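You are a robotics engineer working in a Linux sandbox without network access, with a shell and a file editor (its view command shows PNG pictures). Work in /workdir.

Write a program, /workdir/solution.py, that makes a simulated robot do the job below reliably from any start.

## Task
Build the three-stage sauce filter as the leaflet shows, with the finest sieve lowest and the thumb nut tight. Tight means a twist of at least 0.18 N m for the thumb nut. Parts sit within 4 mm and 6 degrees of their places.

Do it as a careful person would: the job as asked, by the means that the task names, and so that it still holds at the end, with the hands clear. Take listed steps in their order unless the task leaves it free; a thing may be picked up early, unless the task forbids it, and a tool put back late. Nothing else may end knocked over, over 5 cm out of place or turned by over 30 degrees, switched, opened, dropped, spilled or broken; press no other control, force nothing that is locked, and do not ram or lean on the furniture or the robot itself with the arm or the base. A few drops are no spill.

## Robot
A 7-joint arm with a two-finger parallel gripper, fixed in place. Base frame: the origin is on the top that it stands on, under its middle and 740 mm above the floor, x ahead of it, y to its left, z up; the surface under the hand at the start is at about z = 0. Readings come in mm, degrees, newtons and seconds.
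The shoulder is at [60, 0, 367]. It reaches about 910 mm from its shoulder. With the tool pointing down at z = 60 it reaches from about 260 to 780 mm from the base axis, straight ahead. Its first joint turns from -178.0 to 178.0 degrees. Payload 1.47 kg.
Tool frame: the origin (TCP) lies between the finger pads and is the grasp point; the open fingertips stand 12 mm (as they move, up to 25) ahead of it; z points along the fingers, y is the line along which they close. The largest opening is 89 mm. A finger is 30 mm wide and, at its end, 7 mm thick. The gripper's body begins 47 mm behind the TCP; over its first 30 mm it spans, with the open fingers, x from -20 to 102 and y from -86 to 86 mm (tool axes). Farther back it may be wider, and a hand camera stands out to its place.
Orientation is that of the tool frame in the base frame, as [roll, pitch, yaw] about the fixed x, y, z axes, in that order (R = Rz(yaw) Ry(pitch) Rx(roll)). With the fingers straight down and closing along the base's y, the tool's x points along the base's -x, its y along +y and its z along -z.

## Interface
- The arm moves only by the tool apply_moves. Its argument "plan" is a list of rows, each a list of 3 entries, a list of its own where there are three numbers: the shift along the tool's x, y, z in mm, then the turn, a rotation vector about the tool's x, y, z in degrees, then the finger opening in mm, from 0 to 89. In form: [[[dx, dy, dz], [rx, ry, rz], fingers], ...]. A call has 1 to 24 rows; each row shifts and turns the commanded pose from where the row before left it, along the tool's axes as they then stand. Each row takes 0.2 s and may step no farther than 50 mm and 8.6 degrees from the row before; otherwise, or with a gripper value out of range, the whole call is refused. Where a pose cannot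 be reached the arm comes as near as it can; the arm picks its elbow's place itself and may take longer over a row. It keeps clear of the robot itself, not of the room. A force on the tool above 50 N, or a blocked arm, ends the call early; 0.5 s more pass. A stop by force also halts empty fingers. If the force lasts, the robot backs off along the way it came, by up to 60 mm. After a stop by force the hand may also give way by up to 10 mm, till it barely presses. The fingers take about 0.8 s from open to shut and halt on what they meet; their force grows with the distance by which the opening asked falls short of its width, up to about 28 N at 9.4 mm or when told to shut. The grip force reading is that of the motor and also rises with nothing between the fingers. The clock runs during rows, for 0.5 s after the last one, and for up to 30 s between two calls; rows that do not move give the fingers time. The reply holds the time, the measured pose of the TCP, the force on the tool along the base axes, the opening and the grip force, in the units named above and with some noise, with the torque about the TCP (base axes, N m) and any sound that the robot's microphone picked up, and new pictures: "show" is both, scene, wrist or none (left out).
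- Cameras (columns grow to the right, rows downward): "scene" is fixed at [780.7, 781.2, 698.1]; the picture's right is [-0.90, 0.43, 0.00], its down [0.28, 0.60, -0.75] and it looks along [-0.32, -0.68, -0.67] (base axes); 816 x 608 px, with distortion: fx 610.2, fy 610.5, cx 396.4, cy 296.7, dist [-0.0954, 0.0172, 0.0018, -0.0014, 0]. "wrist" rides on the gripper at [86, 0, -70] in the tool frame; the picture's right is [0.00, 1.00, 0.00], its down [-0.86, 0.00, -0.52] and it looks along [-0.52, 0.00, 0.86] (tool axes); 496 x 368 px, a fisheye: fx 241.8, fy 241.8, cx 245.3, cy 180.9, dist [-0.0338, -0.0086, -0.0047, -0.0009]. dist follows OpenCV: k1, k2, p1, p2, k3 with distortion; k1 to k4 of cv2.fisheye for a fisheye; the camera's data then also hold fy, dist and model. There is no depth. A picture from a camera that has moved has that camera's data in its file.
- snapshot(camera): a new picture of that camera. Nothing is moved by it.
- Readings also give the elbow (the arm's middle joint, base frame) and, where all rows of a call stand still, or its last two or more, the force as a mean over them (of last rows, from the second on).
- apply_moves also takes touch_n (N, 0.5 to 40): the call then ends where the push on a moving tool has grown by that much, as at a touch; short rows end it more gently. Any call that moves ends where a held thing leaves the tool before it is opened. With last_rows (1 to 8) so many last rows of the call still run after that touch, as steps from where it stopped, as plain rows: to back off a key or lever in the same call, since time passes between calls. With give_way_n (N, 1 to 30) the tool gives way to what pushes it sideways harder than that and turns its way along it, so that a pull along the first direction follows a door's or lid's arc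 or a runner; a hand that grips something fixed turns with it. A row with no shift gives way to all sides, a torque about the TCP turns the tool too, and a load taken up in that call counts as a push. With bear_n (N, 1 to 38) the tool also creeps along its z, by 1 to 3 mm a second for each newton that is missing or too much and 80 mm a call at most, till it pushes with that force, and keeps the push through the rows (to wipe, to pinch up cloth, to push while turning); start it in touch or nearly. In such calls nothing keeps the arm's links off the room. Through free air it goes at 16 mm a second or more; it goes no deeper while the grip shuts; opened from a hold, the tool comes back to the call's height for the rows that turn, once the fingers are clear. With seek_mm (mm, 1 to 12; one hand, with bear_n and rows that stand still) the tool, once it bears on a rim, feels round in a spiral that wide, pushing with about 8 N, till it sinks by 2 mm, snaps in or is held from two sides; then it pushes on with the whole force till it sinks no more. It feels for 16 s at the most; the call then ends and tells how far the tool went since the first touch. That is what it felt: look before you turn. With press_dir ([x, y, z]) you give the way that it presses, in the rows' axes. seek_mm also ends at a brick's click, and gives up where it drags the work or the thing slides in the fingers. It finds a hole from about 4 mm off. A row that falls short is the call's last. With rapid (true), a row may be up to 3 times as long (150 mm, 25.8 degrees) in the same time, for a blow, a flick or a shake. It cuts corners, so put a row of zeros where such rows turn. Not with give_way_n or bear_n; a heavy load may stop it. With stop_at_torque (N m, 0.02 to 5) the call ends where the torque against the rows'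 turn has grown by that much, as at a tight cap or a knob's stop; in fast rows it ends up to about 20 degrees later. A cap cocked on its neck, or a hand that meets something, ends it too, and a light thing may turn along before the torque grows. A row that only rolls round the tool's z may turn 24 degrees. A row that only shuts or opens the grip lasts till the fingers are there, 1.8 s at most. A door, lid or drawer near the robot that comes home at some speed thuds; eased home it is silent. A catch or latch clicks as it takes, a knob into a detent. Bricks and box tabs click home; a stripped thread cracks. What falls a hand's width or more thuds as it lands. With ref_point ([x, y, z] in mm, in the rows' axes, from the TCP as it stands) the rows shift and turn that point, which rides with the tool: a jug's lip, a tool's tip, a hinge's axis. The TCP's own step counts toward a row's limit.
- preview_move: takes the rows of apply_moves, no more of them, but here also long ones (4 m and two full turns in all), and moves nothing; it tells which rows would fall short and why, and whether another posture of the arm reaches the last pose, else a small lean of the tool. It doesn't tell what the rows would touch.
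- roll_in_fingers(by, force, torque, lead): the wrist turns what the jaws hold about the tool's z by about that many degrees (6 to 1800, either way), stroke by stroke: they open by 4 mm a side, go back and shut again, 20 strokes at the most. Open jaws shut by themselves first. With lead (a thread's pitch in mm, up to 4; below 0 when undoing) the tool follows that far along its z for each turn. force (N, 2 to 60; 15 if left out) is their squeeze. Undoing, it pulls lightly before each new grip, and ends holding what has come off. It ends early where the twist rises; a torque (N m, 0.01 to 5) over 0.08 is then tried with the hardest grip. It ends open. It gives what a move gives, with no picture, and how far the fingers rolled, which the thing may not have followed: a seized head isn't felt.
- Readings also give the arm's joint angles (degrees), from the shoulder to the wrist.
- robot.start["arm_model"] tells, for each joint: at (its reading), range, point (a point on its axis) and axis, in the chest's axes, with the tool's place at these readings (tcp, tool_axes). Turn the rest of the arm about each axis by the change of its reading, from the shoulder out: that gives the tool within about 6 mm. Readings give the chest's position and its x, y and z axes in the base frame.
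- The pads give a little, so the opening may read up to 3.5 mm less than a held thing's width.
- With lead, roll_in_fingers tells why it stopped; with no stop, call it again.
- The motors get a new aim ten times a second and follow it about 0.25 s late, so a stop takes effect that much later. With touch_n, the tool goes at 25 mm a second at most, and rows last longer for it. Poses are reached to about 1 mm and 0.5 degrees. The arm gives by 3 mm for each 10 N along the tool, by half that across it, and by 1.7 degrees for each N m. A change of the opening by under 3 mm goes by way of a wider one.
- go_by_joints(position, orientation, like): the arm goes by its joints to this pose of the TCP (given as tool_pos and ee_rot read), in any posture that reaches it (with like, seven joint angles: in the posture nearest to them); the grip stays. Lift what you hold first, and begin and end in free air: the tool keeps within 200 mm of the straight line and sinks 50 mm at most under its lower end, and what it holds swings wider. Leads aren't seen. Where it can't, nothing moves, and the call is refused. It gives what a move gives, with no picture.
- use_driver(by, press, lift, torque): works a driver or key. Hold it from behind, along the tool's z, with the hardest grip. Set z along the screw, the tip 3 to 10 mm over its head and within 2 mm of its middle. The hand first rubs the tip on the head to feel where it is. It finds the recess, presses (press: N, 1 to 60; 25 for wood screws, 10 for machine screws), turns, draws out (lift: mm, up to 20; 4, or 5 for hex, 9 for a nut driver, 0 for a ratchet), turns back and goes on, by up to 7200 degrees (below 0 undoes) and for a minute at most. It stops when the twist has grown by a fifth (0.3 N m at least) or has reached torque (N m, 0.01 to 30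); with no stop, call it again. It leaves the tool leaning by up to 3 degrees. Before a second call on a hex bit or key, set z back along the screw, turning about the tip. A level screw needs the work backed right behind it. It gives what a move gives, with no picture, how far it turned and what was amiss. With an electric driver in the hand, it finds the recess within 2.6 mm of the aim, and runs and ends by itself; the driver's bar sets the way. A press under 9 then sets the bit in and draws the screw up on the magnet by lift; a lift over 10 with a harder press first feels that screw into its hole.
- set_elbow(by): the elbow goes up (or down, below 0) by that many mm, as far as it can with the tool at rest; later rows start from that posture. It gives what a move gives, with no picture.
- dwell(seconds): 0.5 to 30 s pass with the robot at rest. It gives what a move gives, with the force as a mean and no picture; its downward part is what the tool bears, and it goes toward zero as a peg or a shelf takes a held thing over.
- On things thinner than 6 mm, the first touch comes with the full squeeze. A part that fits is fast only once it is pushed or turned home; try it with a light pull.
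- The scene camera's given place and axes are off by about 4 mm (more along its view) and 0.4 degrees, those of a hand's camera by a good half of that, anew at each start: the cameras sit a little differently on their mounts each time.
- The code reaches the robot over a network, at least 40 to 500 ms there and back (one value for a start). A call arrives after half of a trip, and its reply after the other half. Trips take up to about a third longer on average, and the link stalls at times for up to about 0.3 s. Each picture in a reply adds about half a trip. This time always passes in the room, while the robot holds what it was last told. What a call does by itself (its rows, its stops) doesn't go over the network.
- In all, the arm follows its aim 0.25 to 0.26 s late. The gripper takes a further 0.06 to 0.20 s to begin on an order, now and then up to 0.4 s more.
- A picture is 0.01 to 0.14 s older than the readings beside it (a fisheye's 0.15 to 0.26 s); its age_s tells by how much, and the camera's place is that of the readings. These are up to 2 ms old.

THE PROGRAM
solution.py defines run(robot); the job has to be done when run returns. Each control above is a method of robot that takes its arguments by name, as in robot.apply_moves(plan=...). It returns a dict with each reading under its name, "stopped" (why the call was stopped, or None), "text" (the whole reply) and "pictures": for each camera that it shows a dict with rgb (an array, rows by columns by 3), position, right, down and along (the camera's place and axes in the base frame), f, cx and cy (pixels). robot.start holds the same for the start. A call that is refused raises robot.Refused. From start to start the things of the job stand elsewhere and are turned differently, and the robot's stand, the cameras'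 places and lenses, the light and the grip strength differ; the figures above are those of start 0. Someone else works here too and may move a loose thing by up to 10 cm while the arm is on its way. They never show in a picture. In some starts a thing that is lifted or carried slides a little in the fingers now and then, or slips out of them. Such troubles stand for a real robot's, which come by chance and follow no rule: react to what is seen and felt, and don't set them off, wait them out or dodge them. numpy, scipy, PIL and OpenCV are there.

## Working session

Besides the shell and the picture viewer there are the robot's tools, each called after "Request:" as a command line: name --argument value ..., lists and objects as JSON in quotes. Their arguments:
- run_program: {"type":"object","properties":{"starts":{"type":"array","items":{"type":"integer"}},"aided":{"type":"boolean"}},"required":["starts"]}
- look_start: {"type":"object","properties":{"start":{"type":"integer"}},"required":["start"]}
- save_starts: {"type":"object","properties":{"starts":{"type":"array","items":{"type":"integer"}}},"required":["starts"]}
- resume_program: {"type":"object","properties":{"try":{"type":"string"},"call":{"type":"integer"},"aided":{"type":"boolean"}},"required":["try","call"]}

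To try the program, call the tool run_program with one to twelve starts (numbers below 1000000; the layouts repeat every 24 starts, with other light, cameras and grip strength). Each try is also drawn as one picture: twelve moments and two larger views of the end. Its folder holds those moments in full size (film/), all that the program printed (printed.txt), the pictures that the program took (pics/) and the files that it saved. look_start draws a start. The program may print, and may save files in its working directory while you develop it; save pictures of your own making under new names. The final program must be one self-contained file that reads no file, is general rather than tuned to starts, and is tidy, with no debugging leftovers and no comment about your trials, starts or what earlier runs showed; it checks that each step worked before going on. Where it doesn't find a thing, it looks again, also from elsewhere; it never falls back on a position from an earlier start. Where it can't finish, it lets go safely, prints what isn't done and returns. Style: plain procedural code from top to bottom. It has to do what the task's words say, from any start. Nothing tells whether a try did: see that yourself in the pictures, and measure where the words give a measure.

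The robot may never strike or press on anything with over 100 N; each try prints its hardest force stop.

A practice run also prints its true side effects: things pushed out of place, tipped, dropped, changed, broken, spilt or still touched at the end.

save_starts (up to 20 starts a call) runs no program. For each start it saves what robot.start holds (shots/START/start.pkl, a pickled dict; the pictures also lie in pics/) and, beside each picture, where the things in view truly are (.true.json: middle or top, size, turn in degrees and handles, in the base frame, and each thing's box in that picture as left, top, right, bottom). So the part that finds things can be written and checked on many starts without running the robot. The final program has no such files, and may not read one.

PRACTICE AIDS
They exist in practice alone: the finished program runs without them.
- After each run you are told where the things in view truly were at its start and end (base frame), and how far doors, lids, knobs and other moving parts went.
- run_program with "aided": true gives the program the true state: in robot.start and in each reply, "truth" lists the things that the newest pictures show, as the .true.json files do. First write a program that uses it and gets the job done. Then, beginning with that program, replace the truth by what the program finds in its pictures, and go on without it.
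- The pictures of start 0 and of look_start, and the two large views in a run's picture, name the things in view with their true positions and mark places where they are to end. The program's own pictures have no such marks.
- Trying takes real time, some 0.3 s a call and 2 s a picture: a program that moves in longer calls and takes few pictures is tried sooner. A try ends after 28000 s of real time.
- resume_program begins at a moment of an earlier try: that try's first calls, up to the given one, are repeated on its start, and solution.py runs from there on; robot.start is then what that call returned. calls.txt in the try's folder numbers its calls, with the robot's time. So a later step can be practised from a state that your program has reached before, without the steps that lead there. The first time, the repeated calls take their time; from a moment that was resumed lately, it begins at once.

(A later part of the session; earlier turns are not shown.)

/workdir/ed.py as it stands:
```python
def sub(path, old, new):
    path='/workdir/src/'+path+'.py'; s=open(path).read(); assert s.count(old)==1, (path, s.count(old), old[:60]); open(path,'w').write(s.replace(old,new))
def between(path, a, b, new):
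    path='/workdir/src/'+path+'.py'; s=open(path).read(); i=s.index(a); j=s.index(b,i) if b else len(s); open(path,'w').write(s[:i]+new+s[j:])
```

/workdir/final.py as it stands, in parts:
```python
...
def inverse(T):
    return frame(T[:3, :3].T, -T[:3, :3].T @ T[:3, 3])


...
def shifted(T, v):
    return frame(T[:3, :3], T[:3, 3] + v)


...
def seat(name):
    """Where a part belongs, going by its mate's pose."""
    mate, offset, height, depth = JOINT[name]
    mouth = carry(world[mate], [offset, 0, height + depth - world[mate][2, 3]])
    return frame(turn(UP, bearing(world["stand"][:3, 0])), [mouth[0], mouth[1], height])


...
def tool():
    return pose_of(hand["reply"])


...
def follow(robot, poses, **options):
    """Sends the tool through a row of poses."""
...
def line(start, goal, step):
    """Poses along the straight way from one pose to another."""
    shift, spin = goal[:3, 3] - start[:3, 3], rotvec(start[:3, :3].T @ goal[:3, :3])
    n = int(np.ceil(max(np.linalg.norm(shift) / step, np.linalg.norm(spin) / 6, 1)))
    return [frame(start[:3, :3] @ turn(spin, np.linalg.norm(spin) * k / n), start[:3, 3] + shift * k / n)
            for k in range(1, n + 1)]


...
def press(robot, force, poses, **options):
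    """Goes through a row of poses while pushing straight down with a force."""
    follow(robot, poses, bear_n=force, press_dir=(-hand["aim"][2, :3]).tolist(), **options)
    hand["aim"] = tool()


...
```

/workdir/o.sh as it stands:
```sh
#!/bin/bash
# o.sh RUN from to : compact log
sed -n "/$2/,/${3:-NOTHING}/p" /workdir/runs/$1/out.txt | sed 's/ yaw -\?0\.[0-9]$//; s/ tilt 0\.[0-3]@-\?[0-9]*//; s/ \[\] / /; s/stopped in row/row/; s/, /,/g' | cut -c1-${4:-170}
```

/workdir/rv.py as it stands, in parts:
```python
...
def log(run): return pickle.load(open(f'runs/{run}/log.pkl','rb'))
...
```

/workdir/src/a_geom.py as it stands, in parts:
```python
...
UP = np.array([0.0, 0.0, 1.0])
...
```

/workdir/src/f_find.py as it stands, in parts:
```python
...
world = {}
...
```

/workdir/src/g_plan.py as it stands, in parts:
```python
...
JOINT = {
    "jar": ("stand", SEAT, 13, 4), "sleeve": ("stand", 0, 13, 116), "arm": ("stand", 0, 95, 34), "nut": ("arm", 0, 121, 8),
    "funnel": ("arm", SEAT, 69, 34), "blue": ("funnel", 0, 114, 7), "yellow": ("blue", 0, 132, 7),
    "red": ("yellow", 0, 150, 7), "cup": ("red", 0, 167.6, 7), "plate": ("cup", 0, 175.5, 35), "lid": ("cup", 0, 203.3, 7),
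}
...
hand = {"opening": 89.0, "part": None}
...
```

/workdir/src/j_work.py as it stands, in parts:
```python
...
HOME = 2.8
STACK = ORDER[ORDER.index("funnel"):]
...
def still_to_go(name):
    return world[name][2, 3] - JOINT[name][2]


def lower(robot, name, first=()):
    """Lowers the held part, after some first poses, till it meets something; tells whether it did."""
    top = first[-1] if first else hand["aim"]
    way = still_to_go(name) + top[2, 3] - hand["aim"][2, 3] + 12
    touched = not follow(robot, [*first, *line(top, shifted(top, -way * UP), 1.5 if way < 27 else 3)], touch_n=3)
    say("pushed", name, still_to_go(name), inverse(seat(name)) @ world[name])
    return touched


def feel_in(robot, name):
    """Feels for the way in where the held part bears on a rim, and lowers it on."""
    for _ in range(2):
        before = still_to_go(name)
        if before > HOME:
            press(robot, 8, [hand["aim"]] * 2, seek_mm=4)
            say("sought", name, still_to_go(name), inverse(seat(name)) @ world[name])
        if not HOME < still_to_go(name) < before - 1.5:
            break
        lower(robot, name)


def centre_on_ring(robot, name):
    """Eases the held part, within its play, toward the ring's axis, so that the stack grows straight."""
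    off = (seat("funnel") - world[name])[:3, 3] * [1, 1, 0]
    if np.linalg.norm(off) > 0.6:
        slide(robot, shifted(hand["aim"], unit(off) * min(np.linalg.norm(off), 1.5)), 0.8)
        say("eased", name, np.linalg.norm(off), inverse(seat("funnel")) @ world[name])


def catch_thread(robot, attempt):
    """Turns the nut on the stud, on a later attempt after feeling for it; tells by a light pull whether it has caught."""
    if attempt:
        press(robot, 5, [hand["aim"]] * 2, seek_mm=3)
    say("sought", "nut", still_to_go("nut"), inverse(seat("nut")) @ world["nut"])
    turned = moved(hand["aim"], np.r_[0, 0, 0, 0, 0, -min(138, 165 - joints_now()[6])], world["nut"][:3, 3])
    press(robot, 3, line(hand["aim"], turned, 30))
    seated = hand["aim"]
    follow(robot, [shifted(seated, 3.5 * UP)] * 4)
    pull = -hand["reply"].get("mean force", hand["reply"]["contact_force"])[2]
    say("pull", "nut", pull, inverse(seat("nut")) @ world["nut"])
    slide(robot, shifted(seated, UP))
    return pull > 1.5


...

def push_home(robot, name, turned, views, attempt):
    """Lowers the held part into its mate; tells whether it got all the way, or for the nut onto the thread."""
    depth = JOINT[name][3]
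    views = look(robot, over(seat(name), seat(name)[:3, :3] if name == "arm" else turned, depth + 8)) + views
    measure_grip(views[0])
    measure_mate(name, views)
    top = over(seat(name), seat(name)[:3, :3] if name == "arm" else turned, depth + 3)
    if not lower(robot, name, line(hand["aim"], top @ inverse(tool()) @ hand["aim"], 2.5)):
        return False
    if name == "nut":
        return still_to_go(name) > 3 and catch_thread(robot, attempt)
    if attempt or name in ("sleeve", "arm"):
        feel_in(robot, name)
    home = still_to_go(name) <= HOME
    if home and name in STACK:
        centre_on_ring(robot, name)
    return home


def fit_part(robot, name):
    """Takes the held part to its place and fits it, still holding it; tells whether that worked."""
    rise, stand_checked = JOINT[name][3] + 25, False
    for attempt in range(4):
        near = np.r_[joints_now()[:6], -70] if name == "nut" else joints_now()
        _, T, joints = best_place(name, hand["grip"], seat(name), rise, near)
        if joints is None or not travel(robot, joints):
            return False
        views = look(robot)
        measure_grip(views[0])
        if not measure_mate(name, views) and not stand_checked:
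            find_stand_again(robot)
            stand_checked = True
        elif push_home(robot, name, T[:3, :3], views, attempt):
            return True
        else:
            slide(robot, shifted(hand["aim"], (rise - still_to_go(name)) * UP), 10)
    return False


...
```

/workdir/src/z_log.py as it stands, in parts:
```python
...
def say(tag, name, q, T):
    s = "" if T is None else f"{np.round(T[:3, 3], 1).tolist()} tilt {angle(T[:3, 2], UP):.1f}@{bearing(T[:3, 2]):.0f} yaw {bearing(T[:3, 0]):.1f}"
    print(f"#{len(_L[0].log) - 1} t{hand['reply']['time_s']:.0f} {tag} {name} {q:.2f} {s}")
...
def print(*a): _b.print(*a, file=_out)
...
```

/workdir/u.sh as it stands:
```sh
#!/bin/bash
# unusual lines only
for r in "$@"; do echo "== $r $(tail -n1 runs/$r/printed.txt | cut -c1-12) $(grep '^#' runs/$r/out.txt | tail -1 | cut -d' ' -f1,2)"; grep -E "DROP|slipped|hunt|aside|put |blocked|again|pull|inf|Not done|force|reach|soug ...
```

View /workdir/runs/017_start126/film.png

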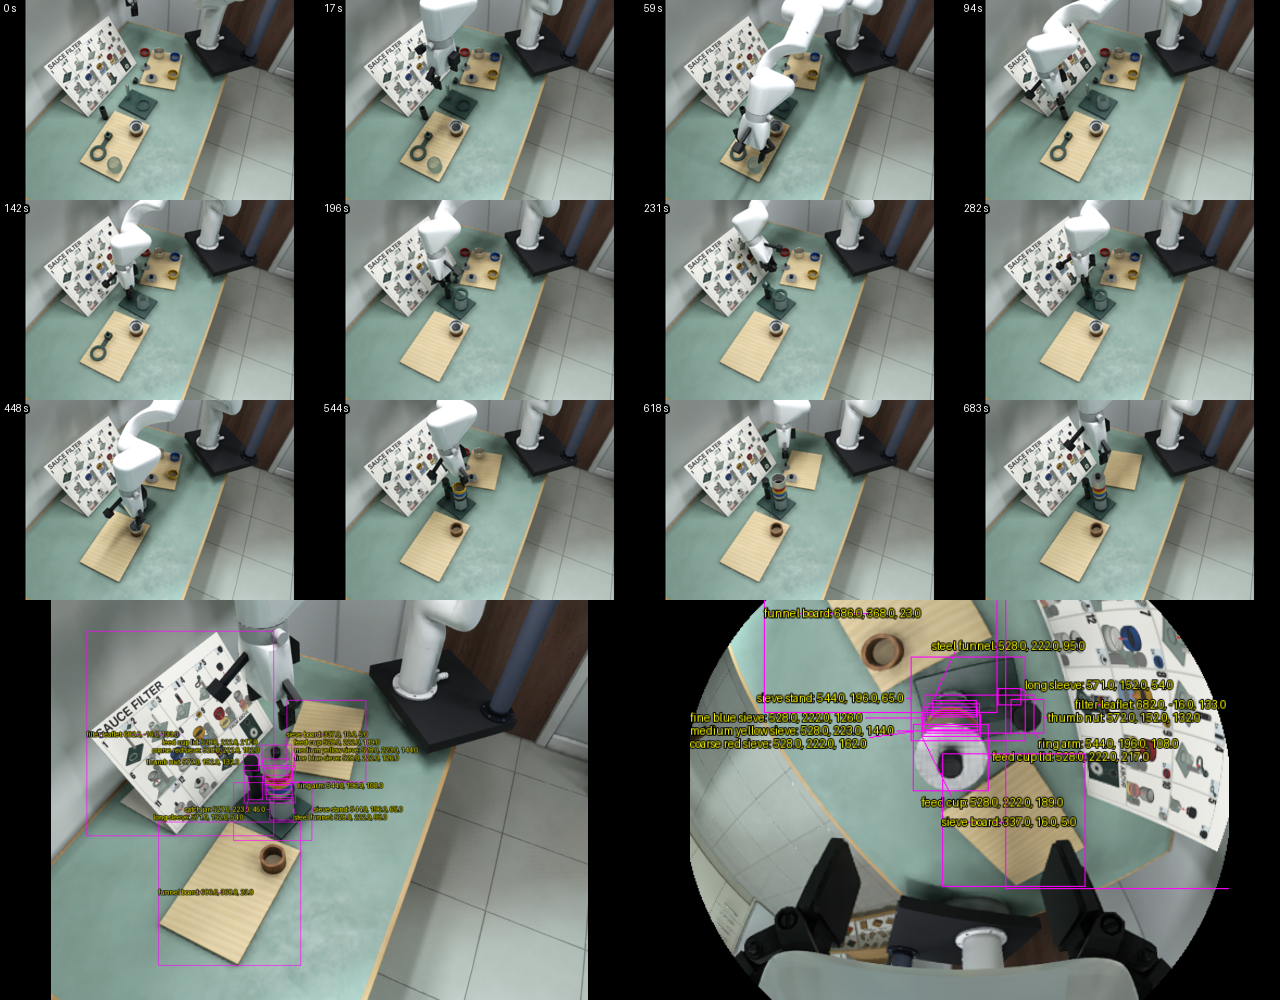

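```bash
cd /workdir && ./o.sh 017_start125 "^#53 " "^#79" 110 | grep -v "close\|route"; ./o.sh 017_start126 "^#54 " "^#87" 110 | grep -v "close\|route"; for n in jar sleeve arm nut funnel blue yellow red cup plate lid; do echo -n "$n: "; for r in $(ls runs | grep -E '^01[57]'); do grep -m1 "pushed $n" runs/$r/out.txt | awk '{printf "%.0f ", $5}'; done; echo; done
```

```text
#53  ! row 2: it sank and bears again,or is held from two sides [-0.9,-1.6,1.2]
#53 t167 sought arm 0.26 [-2.4,0.2,0.3] tilt 0.7@-174
#56 t171 level arm 0.23 [-4.0,-0.4,0.0]
#56 t171 free arm 0.31 [-2.8,-0.4,0.1] tilt 1.2@-17
#59 t177 level arm 0.35 [-4.1,-0.2,0.0]
#59 t177 free arm 0.41 [-3.6,-0.5,1.1] tilt 1.4@7
#59 t177 mate stand 0.47 [535.0,-91.7,-0.5] yaw -124.9
#59 t177 plan nut 1.46 [664.5,-179.3,-0.0]
#61 t182 track nut 0.38 [664.6,-180.4,0.0]
#61 t182    search nut 0.36 [664.9,-180.3,-2.0] tilt 2.6@-131
#64 t193 shut nut 33.50 [0.1,0.0,30.5] tilt 179.9@-0 yaw 45.1
#68 t199 grip nut 0.53 [-0.1,0.1,0.1]
#68 t199 mate arm 0.18 [536.7,-90.6,95.0] yaw -121.8
#71 t204 again stand 0.37 [536.0,-90.2,-0.5] yaw -124.5
#73 t209 grip nut 0.55 [0.1,0.1,0.0]
#73 t209 mate arm 0.22 [536.4,-89.8,95.0] yaw -123.5
#74 t212 grip nut 0.43 [-0.1,0.1,-0.0]
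#74 t212 mate arm 0.21 [536.5,-89.7,95.0] yaw -124.7
#75  ! row 7: touch [0.7,-0.3,-0.7]
#75 t214 pushed nut 7.47 [-0.2,-0.1,7.5] yaw 135.3
#76 t232 sought nut 7.27 [-4.8,-2.2,7.3] yaw 132.5
#78 t239 pull nut 1.64 [-6.5,-4.3,7.1] tilt 0.4@74 yaw -4.8
#82 t307 rolled nut 1020.00 [536.2,-82.6,155.7] tilt 179.6@98 yaw 154.2
#83 t369 rolled nut 900.00 [536.8,-82.3,152.8] tilt 179.5@-63 yaw 153.6
#84  ! the twist at the wrist rose to the torque asked for [-0.1,0.1,0.0]
#84 t393 rolled nut 110.00 [536.4,-82.2,152.8] tilt 179.9@0 yaw -89.7
#86 t396 level nut 0.49 [-6.0,-4.0,0.0]
#86 t396 free nut 0.52 [-7.0,-3.6,-0.3] tilt 2.7@-34
#86 t396 mate arm 0.47 [536.8,-82.3,95.0] yaw -120.2
#86 t396 plan funnel 1.19 [403.9,-50.3,10.0]
#88 t401 track funnel 0.45 [403.9,-50.1,10.0]
#91 t410 shut funnel 57.30 [0.1,0.1,58.5] tilt 179.9@-45 yaw -120.1
#95 t416 grip funnel 0.52 [0.0,0.0,0.6]
#95 t416 mate arm 0.36 [537.1,-82.2,95.0] yaw -120.0
#96 t419 grip funnel 0.50 [-0.0,-0.1,0.3]
#96 t419 mate arm 0.38 [537.2,-82.2,95.0] yaw -120.1
#97  ! row 17: touch [0.7,-1.8,0.4]
#97 t424 pushed funnel 0.81 [-0.2,0.4,0.8] yaw 104.8
#100 t428 level funnel 0.47 [-0.3,-0.3,-0.0]
#100 t428 free funnel 0.49 [-2.7,-0.4,-1.8] tilt 2.0@10
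#100 t428 mate arm 0.35 [537.0,-81.8,95.0] yaw -119.7
#100 t428 plan blue 1.93 [669.9,-429.5,10.0]
#102 t434 track blue 0.44 [670.1,-429.6,10.0]
#105 t444 shut blue 58.30 [-3.1,-0.0,32.1] tilt 170.1@0 yaw -45.5
#108 t450 grip blue 0.48 [0.0,-0.2,0.7]
#108 t450 mate funnel 0.36 [495.5,-153.7,69.0] yaw -120.2
#109 t452 grip blue 0.53 [0.1,-0.1,0.5]
#109 t452 mate funnel 0.27 [495.5,-153.7,69.0] yaw -120.3
#110  ! row 12: touch [0.7,-0.6,-0.4]
#110 t456 pushed blue 0.95 [-0.3,0.8,0.9] yaw 134.7
#113 t460 level blue 0.40 [0.6,0.4,0.0]
#113 t460 free blue 0.42 [0.1,0.8,0.9] tilt 1.7@-14
#113 t460 plan yellow 1.13 [496.1,-381.5,-0.0]
#115 t465 track yellow 0.51 [496.3,-383.2,0.0]
#118 t474 shut yellow 57.10 [-0.1,0.0,31.0] tilt 179.8@-180 yaw -104.8
#122 t480 grip yellow 0.57 [-0.1,0.1,0.7]
#122 t480 mate blue 0.35 [495.7,-154.1,114.0] yaw -120.0
#123 t483 grip yellow 0.62 [0.0,-0.2,0.3]
#123 t483 mate blue 0.32 [495.6,-154.2,114.0] yaw -120.1
#124  ! row 11: touch [0.3,-0.6,0.2]
#124 t486 pushed yellow 1.04 [-0.5,0.9,1.0] tilt 0.4@-97 yaw 165.2
#125 t487 eased yellow 0.73 [-0.0,-0.9,63.8] tilt 0.4@-97 yaw 165.2
#128 t492 level yellow 0.51 [-1.0,-0.5,0.0]
#128 t492 free yellow 0.54 [-0.7,0.3,1.4] tilt 0.9@-80
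#128 t492 plan red 1.13 [603.8,-363.9,10.0]
#130 t497 track red 0.39 [604.6,-364.1,10.0]
#130 t497    search red 0.41 [604.5,-364.2,10.4] tilt 0.5@-25
#133 t506 shut red 57.50 [-0.3,0.0,30.4] tilt 179.9@-135 yaw -74.9
#137 t513 grip red 0.49 [-0.1,0.1,0.7]
#137 t513 mate yellow 0.43 [495.6,-153.2,132.0] yaw -120.4
#138 t516 grip red 0.55 [0.0,-0.2,0.2]
#138 t516 mate yellow 0.40 [495.7,-153.3,132.0] yaw -120.6
#139  ! row 12: touch [-0.6,0.2,1.3]
#139 t519 pushed red 1.18 [0.0,0.4,1.2] yaw 135.4
#142 t523 level red 0.49 [-0.6,0.5,0.0]
#142 t523 free red 0.50 [-0.5,0.7,0.6]
#142 t523 plan cup 3.67 [808.3,-297.2,0.0]
#144 t528 track cup 0.63 [809.4,-298.0,-0.0]
#147 t537 shut cup 57.50 [-12.4,0.1,34.4] tilt 150.2@-0 yaw -33.5
#151 t546 grip cup 0.49 [-0.3,0.3,-0.8]
#151 t546 mate red 0.13 [500.3,-151.8,150.0] yaw -120.5
#154 t555 again stand 0.33 [535.7,-83.3,-0.5] yaw -119.1
#156 t559 grip cup 0.57 [-0.5,0.2,-0.6]
#156 t559 mate red 0.29 [496.6,-153.7,150.0] yaw -119.1
#157 t562 grip cup 0.58 [-0.1,0.1,-0.2]
#157 t562 mate red 0.16 [497.0,-154.2,150.0] yaw -119.1
#158  ! row 12: touch [0.4,-0.9,-0.9]
#158 t565 pushed cup -0.79 [-0.8,-0.9,-0.8] tilt 0.4@17 yaw -90.2
#159 t567 eased cup 2.12 [-0.6,-0.0,97.5] tilt 0.4@17 yaw -90.2
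#162 t571 level cup 0.49 [0.6,-0.6,-0.0]
#162 t571 free cup 0.52 [0.3,-0.5,-1.2] tilt 0.7@-3
#162 t571 plan plate 0.63 [671.0,-296.8,10.0]
#164 t575 track plate 0.35 [671.4,-296.9,10.0]
#164 t575    search plate 0.36 [671.5,-296.7,10.0] tilt 0.6@-122
#167 t585 shut plate 12.70 [-0.8,-0.1,37.9] tilt 179.8@90 yaw 120.1
#171 t592 grip plate 0.51 [0.5,-1.0,-0.2]
#171 t592 mate cup 0.45 [495.8,-153.7,167.6] yaw -119.1
#172 t594 grip plate 0.52 [-0.1,0.2,-0.1]
#172 t594 mate cup 0.45 [495.7,-153.7,167.6] yaw -119.2
#173  ! row 17: touch [0.1,0.1,0.4]
#173 t599 pushed plate -0.42 [-0.8,0.3,-0.4] yaw 60.3
#174 t600 eased plate 1.34 [0.1,-0.6,106.0] yaw 60.3
#177 t604 level plate 0.32 [0.5,0.2,-0.0]
#177 t604 free plate 0.33 [0.8,0.1,-0.2] tilt 1.7@21
#177 t604 mate cup 0.64 [496.1,-152.7,167.6] yaw -119.1
#177 t604 plan lid 1.30 [607.5,-243.4,10.0]
#180 t611 track lid 0.74 [607.9,-243.7,10.0]
#183 t620 shut lid 19.60 [-0.6,-0.0,38.1] tilt 179.9@135 yaw 60.1
#187 t626 grip lid 0.37 [0.3,0.7,-0.0]
#187 t626 mate cup 0.46 [496.5,-152.7,167.6] yaw -119.1
#188 t629 grip lid 0.35 [-0.0,-0.5,-0.1]
#188 t629 mate cup 0.42 [496.0,-152.8,167.6] yaw -119.1
#189  ! row 12: touch [0.1,-1.1,-0.2]
#189 t632 pushed lid 0.18 [-0.3,0.8,0.2] yaw 120.1
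#190 t634 eased lid 0.82 [-0.1,-0.7,134.7] yaw 120.1
#193 t638 level lid 0.70 [0.5,-0.2,-0.0]
#193 t638 free lid 0.71 [1.2,-0.3,-1.3] tilt 1.0@174
The filter is built and the thumb nut is tight.
#54  ! row 9: touch [0.4,0.2,-0.2]
#54 t176 pushed arm 24.36 [0.2,-0.1,24.4]
#55 t196 sought arm 1.25 [-6.8,1.8,1.3] tilt 1.0@82 yaw -4.3
#58 t201 level arm 0.30 [-7.9,-19.4,0.0] yaw 6.8
#58 t201 free arm 0.32 [-7.1,-21.0,4.2] tilt 5.4@52 yaw 7.7
#58 t201 mate stand 0.24 [568.5,156.0,-0.5] yaw 122.3
#61 t207 level arm 0.36 [-5.5,-1.0,-0.0]
#61 t207 free arm 0.36 [-5.4,-1.1,0.4] tilt 1.2@23
#61 t207 mate stand 0.35 [570.9,152.0,-0.5] yaw 122.6
#61 t207 aside nut 11.67 [499.4,76.1,22.0] tilt 67.7@-36 yaw -36.2
#63 t213 track nut 0.45 [496.6,63.6,10.3] tilt 65.7@-32 yaw -32.0
#63 t213    search nut 0.48 [497.0,64.0,11.3] tilt 63.1@-32 yaw 19.8
#63 t213 aside nut 13.13 [496.6,63.6,10.3] tilt 65.7@-32 yaw -31.8
#65 t219 track nut 0.51 [496.8,63.8,10.0] tilt 64.0@-31 yaw -31.4
#65 t219    search nut 0.51 [496.6,63.9,11.2] tilt 64.0@-31 yaw 21.5
#68 t229 shut nut 33.50 [12.5,0.0,32.6] tilt 140.0@-180 yaw -179.9
#72 t237 grip nut 0.45 [0.1,0.0,-0.3]
#74  ! row 11: touch [0.0,0.1,0.1]
#74 t242 put nut 0.00 [383.7,305.0,1.3] yaw -135.1
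#76 t245 plan nut 1.21 [383.7,305.0,1.3] yaw -135.1
#78 t248 track nut 0.56 [381.5,303.4,0.0] yaw -135.0
#78 t248    search nut 0.58 [382.3,304.3,1.8] tilt 1.1@-136
#81 t260 shut nut 34.10 [-0.0,0.0,31.0] tilt 179.7@-162 yaw -179.9
#85 t268 grip nut 0.43 [0.0,-0.1,0.1]
#85 t268 mate arm 0.44 [571.6,152.0,95.0] yaw 122.3
#86 t272 grip nut 0.35 [-0.0,-0.1,0.1]
#86 t272 mate arm 0.47 [571.7,151.9,95.0] yaw 122.3
#87  ! row 6: touch [-0.3,-0.7,-0.2]
jar: 1 2 3 4 0 1 1 1 2 1 1 6 2 1 0 1 2 1 1 -3 2 1 5 
sleeve: 108 56 106 0 106 95 106 106 106 78 13 106 106 27 -1 99 106 38 21 106 107 106 106 
arm: 24 25 24 23 23 23 24 25 24 26 25 16 23 24 22 25 25 24 25 24 23 24 16 
nut: 8 7 7 7 8 7 8 8 8 8 8 7 8 8 8 7 8 7 7 7 8 7 
funnel: -0 -0 1 -0 1 -0 1 0 -0 0 0 -0 -0 0 -0 1 2 -0 -0 -0 0 1 
blue: 0 0 -0 0 1 0 2 0 1 1 -0 0 0 1 1 1 0 1 1 0 2 0 
yellow: 0 1 -1 -0 1 -0 0 0 0 0 0 1 -0 -0 1 1 0 -0 0 0 1 0 
red: 0 2 -1 -0 1 -0 1 -0 1 1 -1 0 -0 -0 2 1 1 0 0 -1 1 0 
cup: 1 0 0 0 -1 1 -0 0 -1 -1 -0 0 0 1 -1 -1 0 0 0 1 -0 -0 
plate: 0 0 -0 0 -0 -0 -0 0 -0 -0 -0 0 0 0 0 -0 0 -0 -0 0 0 -0 
lid: -1 0 0 0 0 0 -0 -0 0 0 0 0 0 -0 0 0 0 -0 0 0 -0 3 
```

```bash
cd /workdir && cat > t52.py <<'E'
# seeks: before/after, duration, stand shift
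from t14 import *
import re
for run in sys.argv[1:]:
    L=log(run); txt=open(f'runs/{run}/out.txt').read()
    for i,(c,kw,r,st) in enumerate(L):
        if 'seek_mm' not in kw: continue
        n=st['hand']['part']; p=L[i-1][2]; S=lambda r:[np.r_[t['centre'][:2],t['yaw']] for t in r.get('truth',[]) if t['name']=='sieve stand'][0]
        z0=st['world'][n][2,3]-JOINT[n][2]; d=np.array(r['tool_pos'])-p['tool_pos']
        print(run[9:],i,n,f"{z0:.1f}",d.round(1),f"{r['time_s']-p['time_s']:.0f}s",'stand',S(r)-S(p),'F',p['contact_force'],(r['stopped'] or '')[17:45])
E
python t52.py $(ls runs | grep ^017); python - <<'E'
import sys; sys.path.insert(0,'/workdir')
from rv import *
L=log('017_start126'); print(L[55][2]['text'][:900])
E
```

```text
120 28 jar 3.6 [-1.7 -2.1 -3.2] 17s stand [0. 0. 0.] F [2.7, -1.1, -0.3] 
120 42 sleeve 106.4 [  1.5  -1.5 -79.7] 11s stand [0. 0. 0.] F [0.1, 0.1, -0.3] 
120 58 arm 15.9 [ -0.1  -6.4 -17.4] 18s stand [ 1. -4. -3.] F [1.1, -1.5, -1.0] 
121 38 sleeve 105.8 [  0.1  -1.1 -80.1] 13s stand [0. 0. 0.] F [0.5, -0.1, -0.3] 
121 54 arm 23.0 [ -0.1  -4.7 -23. ] 19s stand [ 0. -4.  0.] F [3.1, -0.9, -2.0] 
122 36 sleeve 26.8 [  1.4  -1.7 -26.7] 10s stand [ 0. -1.  0.] F [1.4, 0.1, -1.5]  it sank and bears again, or
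122 52 arm 23.9 [ -0.7  -2.1 -23.9] 10s stand [ 0. -1. -1.] F [1.1, -0.3, -0.8]  it sank and bears again, or
123 49 arm 22.4 [  0.4   1.  -23.6] 4s stand [0. 0. 0.] F [1.0, 1.7, -0.5]  it sank and bears again, or
124 35 sleeve 99.1 [  0.5   0.6 -80.1] 13s stand [0. 0. 0.] F [-0.2, -0.7, 0.5] 
124 37 sleeve 3.7 [ 1.1  2.9 -4.5] 18s stand [-1.  2.  1.] F [2.7, -2.6, -0.9] 
124 59 arm 24.7 [ -0.3  -0.3 -24.1] 10s stand [0. 0. 0.] F [0.3, 0.2, -1.8]  it sank and bears again, or
124 79 nut 8.0 [-0.1  0.2 -0.1] 11s stand [0. 0. 1.] F [-0.4, -0.4, -2.3]  it sank and bears again, or
125 36 sleeve 106.3 [ -1.9   0.7 -79.5] 13s stand [0. 0. 0.] F [-0.3, 0.4, -0.3] 
125 53 arm 25.4 [  2.2   1.9 -25.2] 12s stand [0. 0. 0.] F [-0.3, 0.9, -0.4]  it sank and bears again, or
125 76 nut 7.5 [ 0.8  5.1 -0.2] 17s stand [4. 2. 5.] F [0.7, -0.3, -0.7] 
126 40 sleeve 38.0 [ -2.   -5.3 -37.9] 20s stand [ 0. -3. -2.] F [1.4, -0.8, 0.1] 
126 55 arm 24.4 [  2.3  -7.  -23.1] 20s stand [ 7. -3. -6.] F [0.4, 0.2, -0.2] 
127 35 sleeve 20.8 [-1.   1.4 -1.1] 17s stand [-3.  0. -1.] F [0.2, 0.2, -0.1] 
127 42 sleeve 29.8 [  1.6  -0.6 -28.7] 11s stand [0. 0. 0.] F [0.0, -1.3, -1.0]  it sank and bears again, or
127 56 arm 25.3 [ -2.5   1.6 -25.6] 5s stand [0. 0. 0.] F [0.3, -0.2, -0.4]  it sank and bears again, or
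128 54 sleeve 106.3 [  0.9  -0.7 -80. ] 13s stand [0. 0. 0.] F [0.0, -0.8, 2.0] 
128 74 arm 24.3 [ -0.1  -1.  -23.8] 5s stand [0. 0. 0.] F [0.6, -1.0, -0.7]  it sank and bears again, or
129 37 sleeve 106.8 [  0.5  -1.9 -80.4] 13s stand [0. 0. 0.] F [-0.1, -0.1, -0.5] 
129 53 arm 23.1 [ -1.8  -3.4 -23. ] 19s stand [ 0. -3. -2.] F [0.6, -0.3, -1.6] 
130 66 sleeve 106.2 [ -1.    1.6 -80.3] 10s stand [0. 0. 0.] F [-0.4, 0.8, -0.2] 
130 81 arm 24.2 [ -1.1   0.8 -24.2] 4s stand [0. 0. 0.] F [-1.3, 0.4, -0.2]  it sank and bears again, or
131 81 jar 4.9 [-0.8 -2.3 -3.2] 18s stand [0. 0. 0.] F [-0.3, 0.3, -0.5] 
131 95 sleeve 105.8 [ -0.1  -1.6 -79.6] 13s stand [0. 0. 0.] F [-1.0, 0.4, -0.7] 
131 97 sleeve 4.4 [ 0.2 -3.7 -5.7] 18s stand [-1. -2. -1.] F [0.3, -1.0, -0.7] 
131 112 arm 15.6 [  2.6  -4.1 -15.4] 19s stand [ 2. -3.  0.] F [3.3, 2.0, -2.6] 
time_s: 195.7
tool_pos: [572.0, 149.2, 131.8]
ee_rot: [179.4, -10.3, 125.8]
contact_force: [9.6, 4.1, 4.9]
mean force: [-0.12, 0.84, 5.89]
moment: [0.13, -0.21, -0.21]
opening: 25.9
gripper_force: 27.7
joint angles: [6.8, 30.4, 6.9, 109.9, 9.0, 43.7, -119.5]
elbow: [250.3, 31.0, 590.1]
joints allow a turn about the tool's z of: [320.0, -100.0]
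the tool went since the first touch: [1.6, -6.9, 0.5]
chest position: [-0.0, -0.2, 367.2]
chest axes: [[1.0, 0.0, 0.0001], [0.0, 1.0, 0.0], [-0.0001, 0.0, 1.0]]
```

```bash
cd /workdir && python - <<'E'
from ed import *
between('j_work','def feel_in(','def centre_on_ring','''def feel_in(robot, name):
    """Pushes the held part on where it binds, and feels for the way in where it bears on a rim."""
    seek = {}
    for _ in range(5):
        before = still_to_go(name)
        if before <= HOME:
            return
        press(robot, 8, [hand["aim"]] * 2, **seek)
        say("sought" if seek else "pressed", name, still_to_go(name), inverse(seat(name)) @ world[name])
        sank = still_to_go(name) < before - 1.5
        if seek and not sank:
            return
        seek = {} if sank else {"seek_mm": 4}


''')
sub('j_work','if attempt or name in ("sleeve", "arm"):','if again or name not in STACK:')
sub('j_work','def push_home(robot, name, turned, views, attempt):','def push_home(robot, name, turned, views, again):')
sub('j_work','catch_thread(robot, attempt)\n    if','catch_thread(robot, again)\n    if')
sub('j_work','def catch_thread(robot, attempt):','def catch_thread(robot, again):')
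sub('j_work','    if attempt:\n        press','    if again:\n        press')
sub('j_work','''    rise, stand_checked = JOINT[name][3] + 25, False
    for attempt in range(4):''','''    rise, stand_checked, again = JOINT[name][3] + 25, False, False
    for _ in range(4):''')
sub('j_work','T[:3, :3], views, attempt):','T[:3, :3], views, again):')
sub('j_work','''(rise - still_to_go(name)) * UP), 10)
''','''(rise - still_to_go(name)) * UP), 10)
            again = True
''')
sub('j_work','''def lower(robot, name, first=()):
    """Lowers the held part, after some first poses, till it meets something; tells whether it did."""
    top = first[-1] if first else hand["aim"]
    way = still_to_go(name) + top[2, 3] - hand["aim"][2, 3] + 12
    touched = not follow(robot, [*first, *line(top, shifted(top, -way * UP), 1.5 if way < 27 else 3)], touch_n=3)
''','''def lower(robot, name, top):
    """Takes the tool to a pose and then down till the held part meets something; tells whether it did."""
    way = still_to_go(name) + top[2, 3] - hand["aim"][2, 3] + 12
    poses = line(hand["aim"], top, 2.5) + line(top, shifted(top, -way * UP), 1.5 if way < 27 else 3)
    touched = not follow(robot, poses, touch_n=3)
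''')
sub('j_work','lower(robot, name, line(hand["aim"], top @ inverse(tool()) @ hand["aim"], 2.5))','lower(robot, name, top @ inverse(tool()) @ hand["aim"])')
E
./u.sh 017_start124 017_start127 017_start128 017_start129 017_start130 017_start131; grep -h "again\|mate.* 0\.[01][0-9] " runs/017*/out.txt | cut -c1-40 | paste -sd'|'
```

```text
== 017_start124 cpu 103.4 fi #203 t718
59  ! stopped in row 2: it sank and bears again,or is held from two sides [] [-0,0,0]|74 t256 again stand 0.36 [316,-345,-0] 0.0@6|79  ! stopped in row 2: it sank and bears again,or is held from two sides [] [0,-1,0]|81 t283 pull nut 6.72 [0,-0,7] 0.3@-166|160 t616 aside plate 10.40 [359,-706,-0] 0.0@75|170 t643 put plate 0.00 [87,-408,0] 0.2@69
== 017_start127 cpu 116.6 fi #202 t630
42  ! stopped in row 2: it sank and bears again,or is held from two sides [] [-2,0,0]|56  ! stopped in row 2: it sank and bears again,or is held from two sides [] [-0,0,0]|74 t220 pull nut 3.82 [-0,-0,7] 0.4@76|SLIP lid|187 t592 hunt lid 0.56 [621,146,4] 13.3@-47
== 017_start128 cpu 127.4 fi #218 t634
9 t16 aside nut 26.26 [640,231,16] 91.1@-39|20 t72 put nut 0.00 [332,347,16] 89.8@-0|27 t85 hunt nut 0.48 [331,339,18] 93.0@2|74  ! stopped in row 2: it sank and bears again,or is held from two sides [] [-0,-0,-0]|80 t217 aside nut 20.76 [331,339,17] 93.7@2|91 t244 put nut 0.00 [340,347,1] 0.2@-53|106 t278 pull nut 3.18 [0,-0,6] 0.5@46
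== 017_start129 cpu 108.1 fi #196 t606
69 t207 pull nut 3.63 [0,-0,6] 0.1@-46|SLIP cup|150 t504 hunt cup 0.50 [442,-66,-0] 0.5@-113
== 017_start130 cpu 137.8 fi #233 t756
10 t25 aside sleeve 16.38 [401,-76,12] 74.2@-49|21 t83 put sleeve 0.00 [390,-304,0] 0.1@58|23 t86 aside nut 27.38 [457,-20,10] 67.2@-45|34 t125 put nut 0.00 [315,-219,16] 89.9@-90|41 t137 hunt nut 0.50 [315,-219,16] 93.7@-89|81  ! stopped in row 2: it sank and bears again,or is held from two sides [] [0,0,0]|84 t261 aside nut 14.19 [315,-219,17] 94.7@-89|98 t301 put nut 0.00 [388,-305,0] 0.2@169|113 t337 pull nut 3.95 [-0,-1,7] 0.1@-147|195 t669 again stand 0.28 [516,-108,-0] 0.0@53
== 017_start131 cpu 130.1 fi #248 t809
9 t18 aside sleeve 20.13 [504,209,26] 91.9@62|SLIP sleeve|23 t80 hunt sleeve 0.56 [415,347,11] 76.9@-36|23 t80 aside sleeve 13.59 [480,300,31] 103.5@144|SLIP sleeve|39 t128 hunt sleeve 0.66 [440,368,12] 90.0@149|39 t128 aside sleeve 16.05 [440,368,13] 90.0@149|49 t161 put sleeve 0.00 [354,341,0] 0.1@135|81 t250 sought jar 1.95 [-1,-0,1] 1.9@80|129 t406 pull nut 6.55 [1,0,6] 0.2@69
#36  ! stopped in row 2: it sank and bea|#52  ! stopped in row 2: it sank and bea|#49  ! stopped in row 2: it sank and bea|#59  ! stopped in row 2: it sank and bea|#71 t249 mate arm 0.18 [316.0, -346.2, 9|#74 t256 again stand 0.36 [316.2, -345.8|#76 t260 mate arm 0.18 [315.9, -345.9, 9|#77 t262 mate arm 0.14 [316.3, -345.6, 9|#79  ! stopped in row 2: it sank and bea|#53  ! stopped in row 2: it sank and bea|#68 t199 mate arm 0.18 [536.7, -90.6, 95|#71 t204 again stand 0.37 [536.0, -90.2,|#151 t546 mate red 0.13 [500.3, -151.8, |#154 t555 again stand 0.33 [535.7, -83.3|#157 t562 mate red 0.16 [497.0, -154.2, |#42  ! stopped in row 2: it sank and bea|#56  ! stopped in row 2: it sank and bea|#74  ! stopped in row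 2: it sank and bea|#81  ! stopped in row 2: it sank and bea|#192 t664 mate red 0.16 [462.6, -168.9, |#195 t669 again stand 0.28 [516.9, -108.|#197 t674 mate red 0.14 [462.1, -169.1, |#198 t676 mate red 0.09 [460.4, -170.3, 
```

```bash
cd /workdir && ls && ls src && wc -l src/* && cat mk.sh mkfinal.py
```

```text
__pycache__
dev.py
ed.py
final.py
geo1.py
geo2.py
geo3.py
geo4.py
geo5.py
kin_test.py
mk.sh
mkfinal.py
my
o.sh
o1.txt
o2.txt
par.sh
pics
runs
rv.py
rv2.py
shots
solution.py
src
src_bak1
src_bak2
src_bak3
src_bak4
start0
t1.py
t10.py
t11.py
t12.py
t13.py
t14.py
t15.py
t16.py
t17.py
t18.py
t19.py
t2.py
t20.py
t21.py
t22.py
t23.py
t24.py
t25.py
t26.py
t27.py
t28.py
t29.py
t3.py
t30.py
t31.py
t32.py
t33.py
t34.py
t35.py
t36.py
t37.py
t38.py
t39.py
t4.py
t40.py
t41.py
t42.py
t43.py
t44.py
t44b.py
t45.py
t46.py
t47.py
t48.py
t49.py
t5.py
t50.py
t51.py
t52.py
t6.py
t7.py
t8.py
t9.py
u.sh
a_geom.py
b_kin.py
c_shapes.py
d_view.py
e_parts.py
f_find.py
g_plan.py
h_move.py
i_survey.py
j_work.py
x_hand.py
x_show.py
x_t.py
y_test.py
z_log.py
    64 src/a_geom.py
    75 src/b_kin.py
   100 src/c_shapes.py
   187 src/d_view.py
   163 src/e_parts.py
   373 src/f_find.py
   334 src/g_plan.py
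    93 src/h_move.py
   182 src/i_survey.py
   394 src/j_work.py
    24 src/x_hand.py
    53 src/x_show.py
    71 src/x_t.py
    26 src/y_test.py
    35 src/z_log.py
  2174 total
#!/bin/bash
cd /workdir; cat src/[a-j]_*.py ${1:+src/y_test.py} src/z_log.py > solution.py; python -c "import solution"
import glob,re
head='''"""Builds the three-stage sauce filter.

The parts are found by fitting their shapes to the edges in the pictures. Each is then taken, measured again in the
fingers, lowered into its mate till it touches, let go and looked at. The thumb nut is turned till its twist is reached.
"""
'''
s=head+''.join(open(f).read() for f in sorted(glob.glob('/workdir/src/[a-j]_*.py')))
s=re.sub(r'(?m)^ *say\(.*\n','',s)
open('/workdir/final.py','w').write(s)
compile(s,'final.py','exec')
print(s.count('\n'),'lines; longest',max(map(len,s.splitlines())))
```

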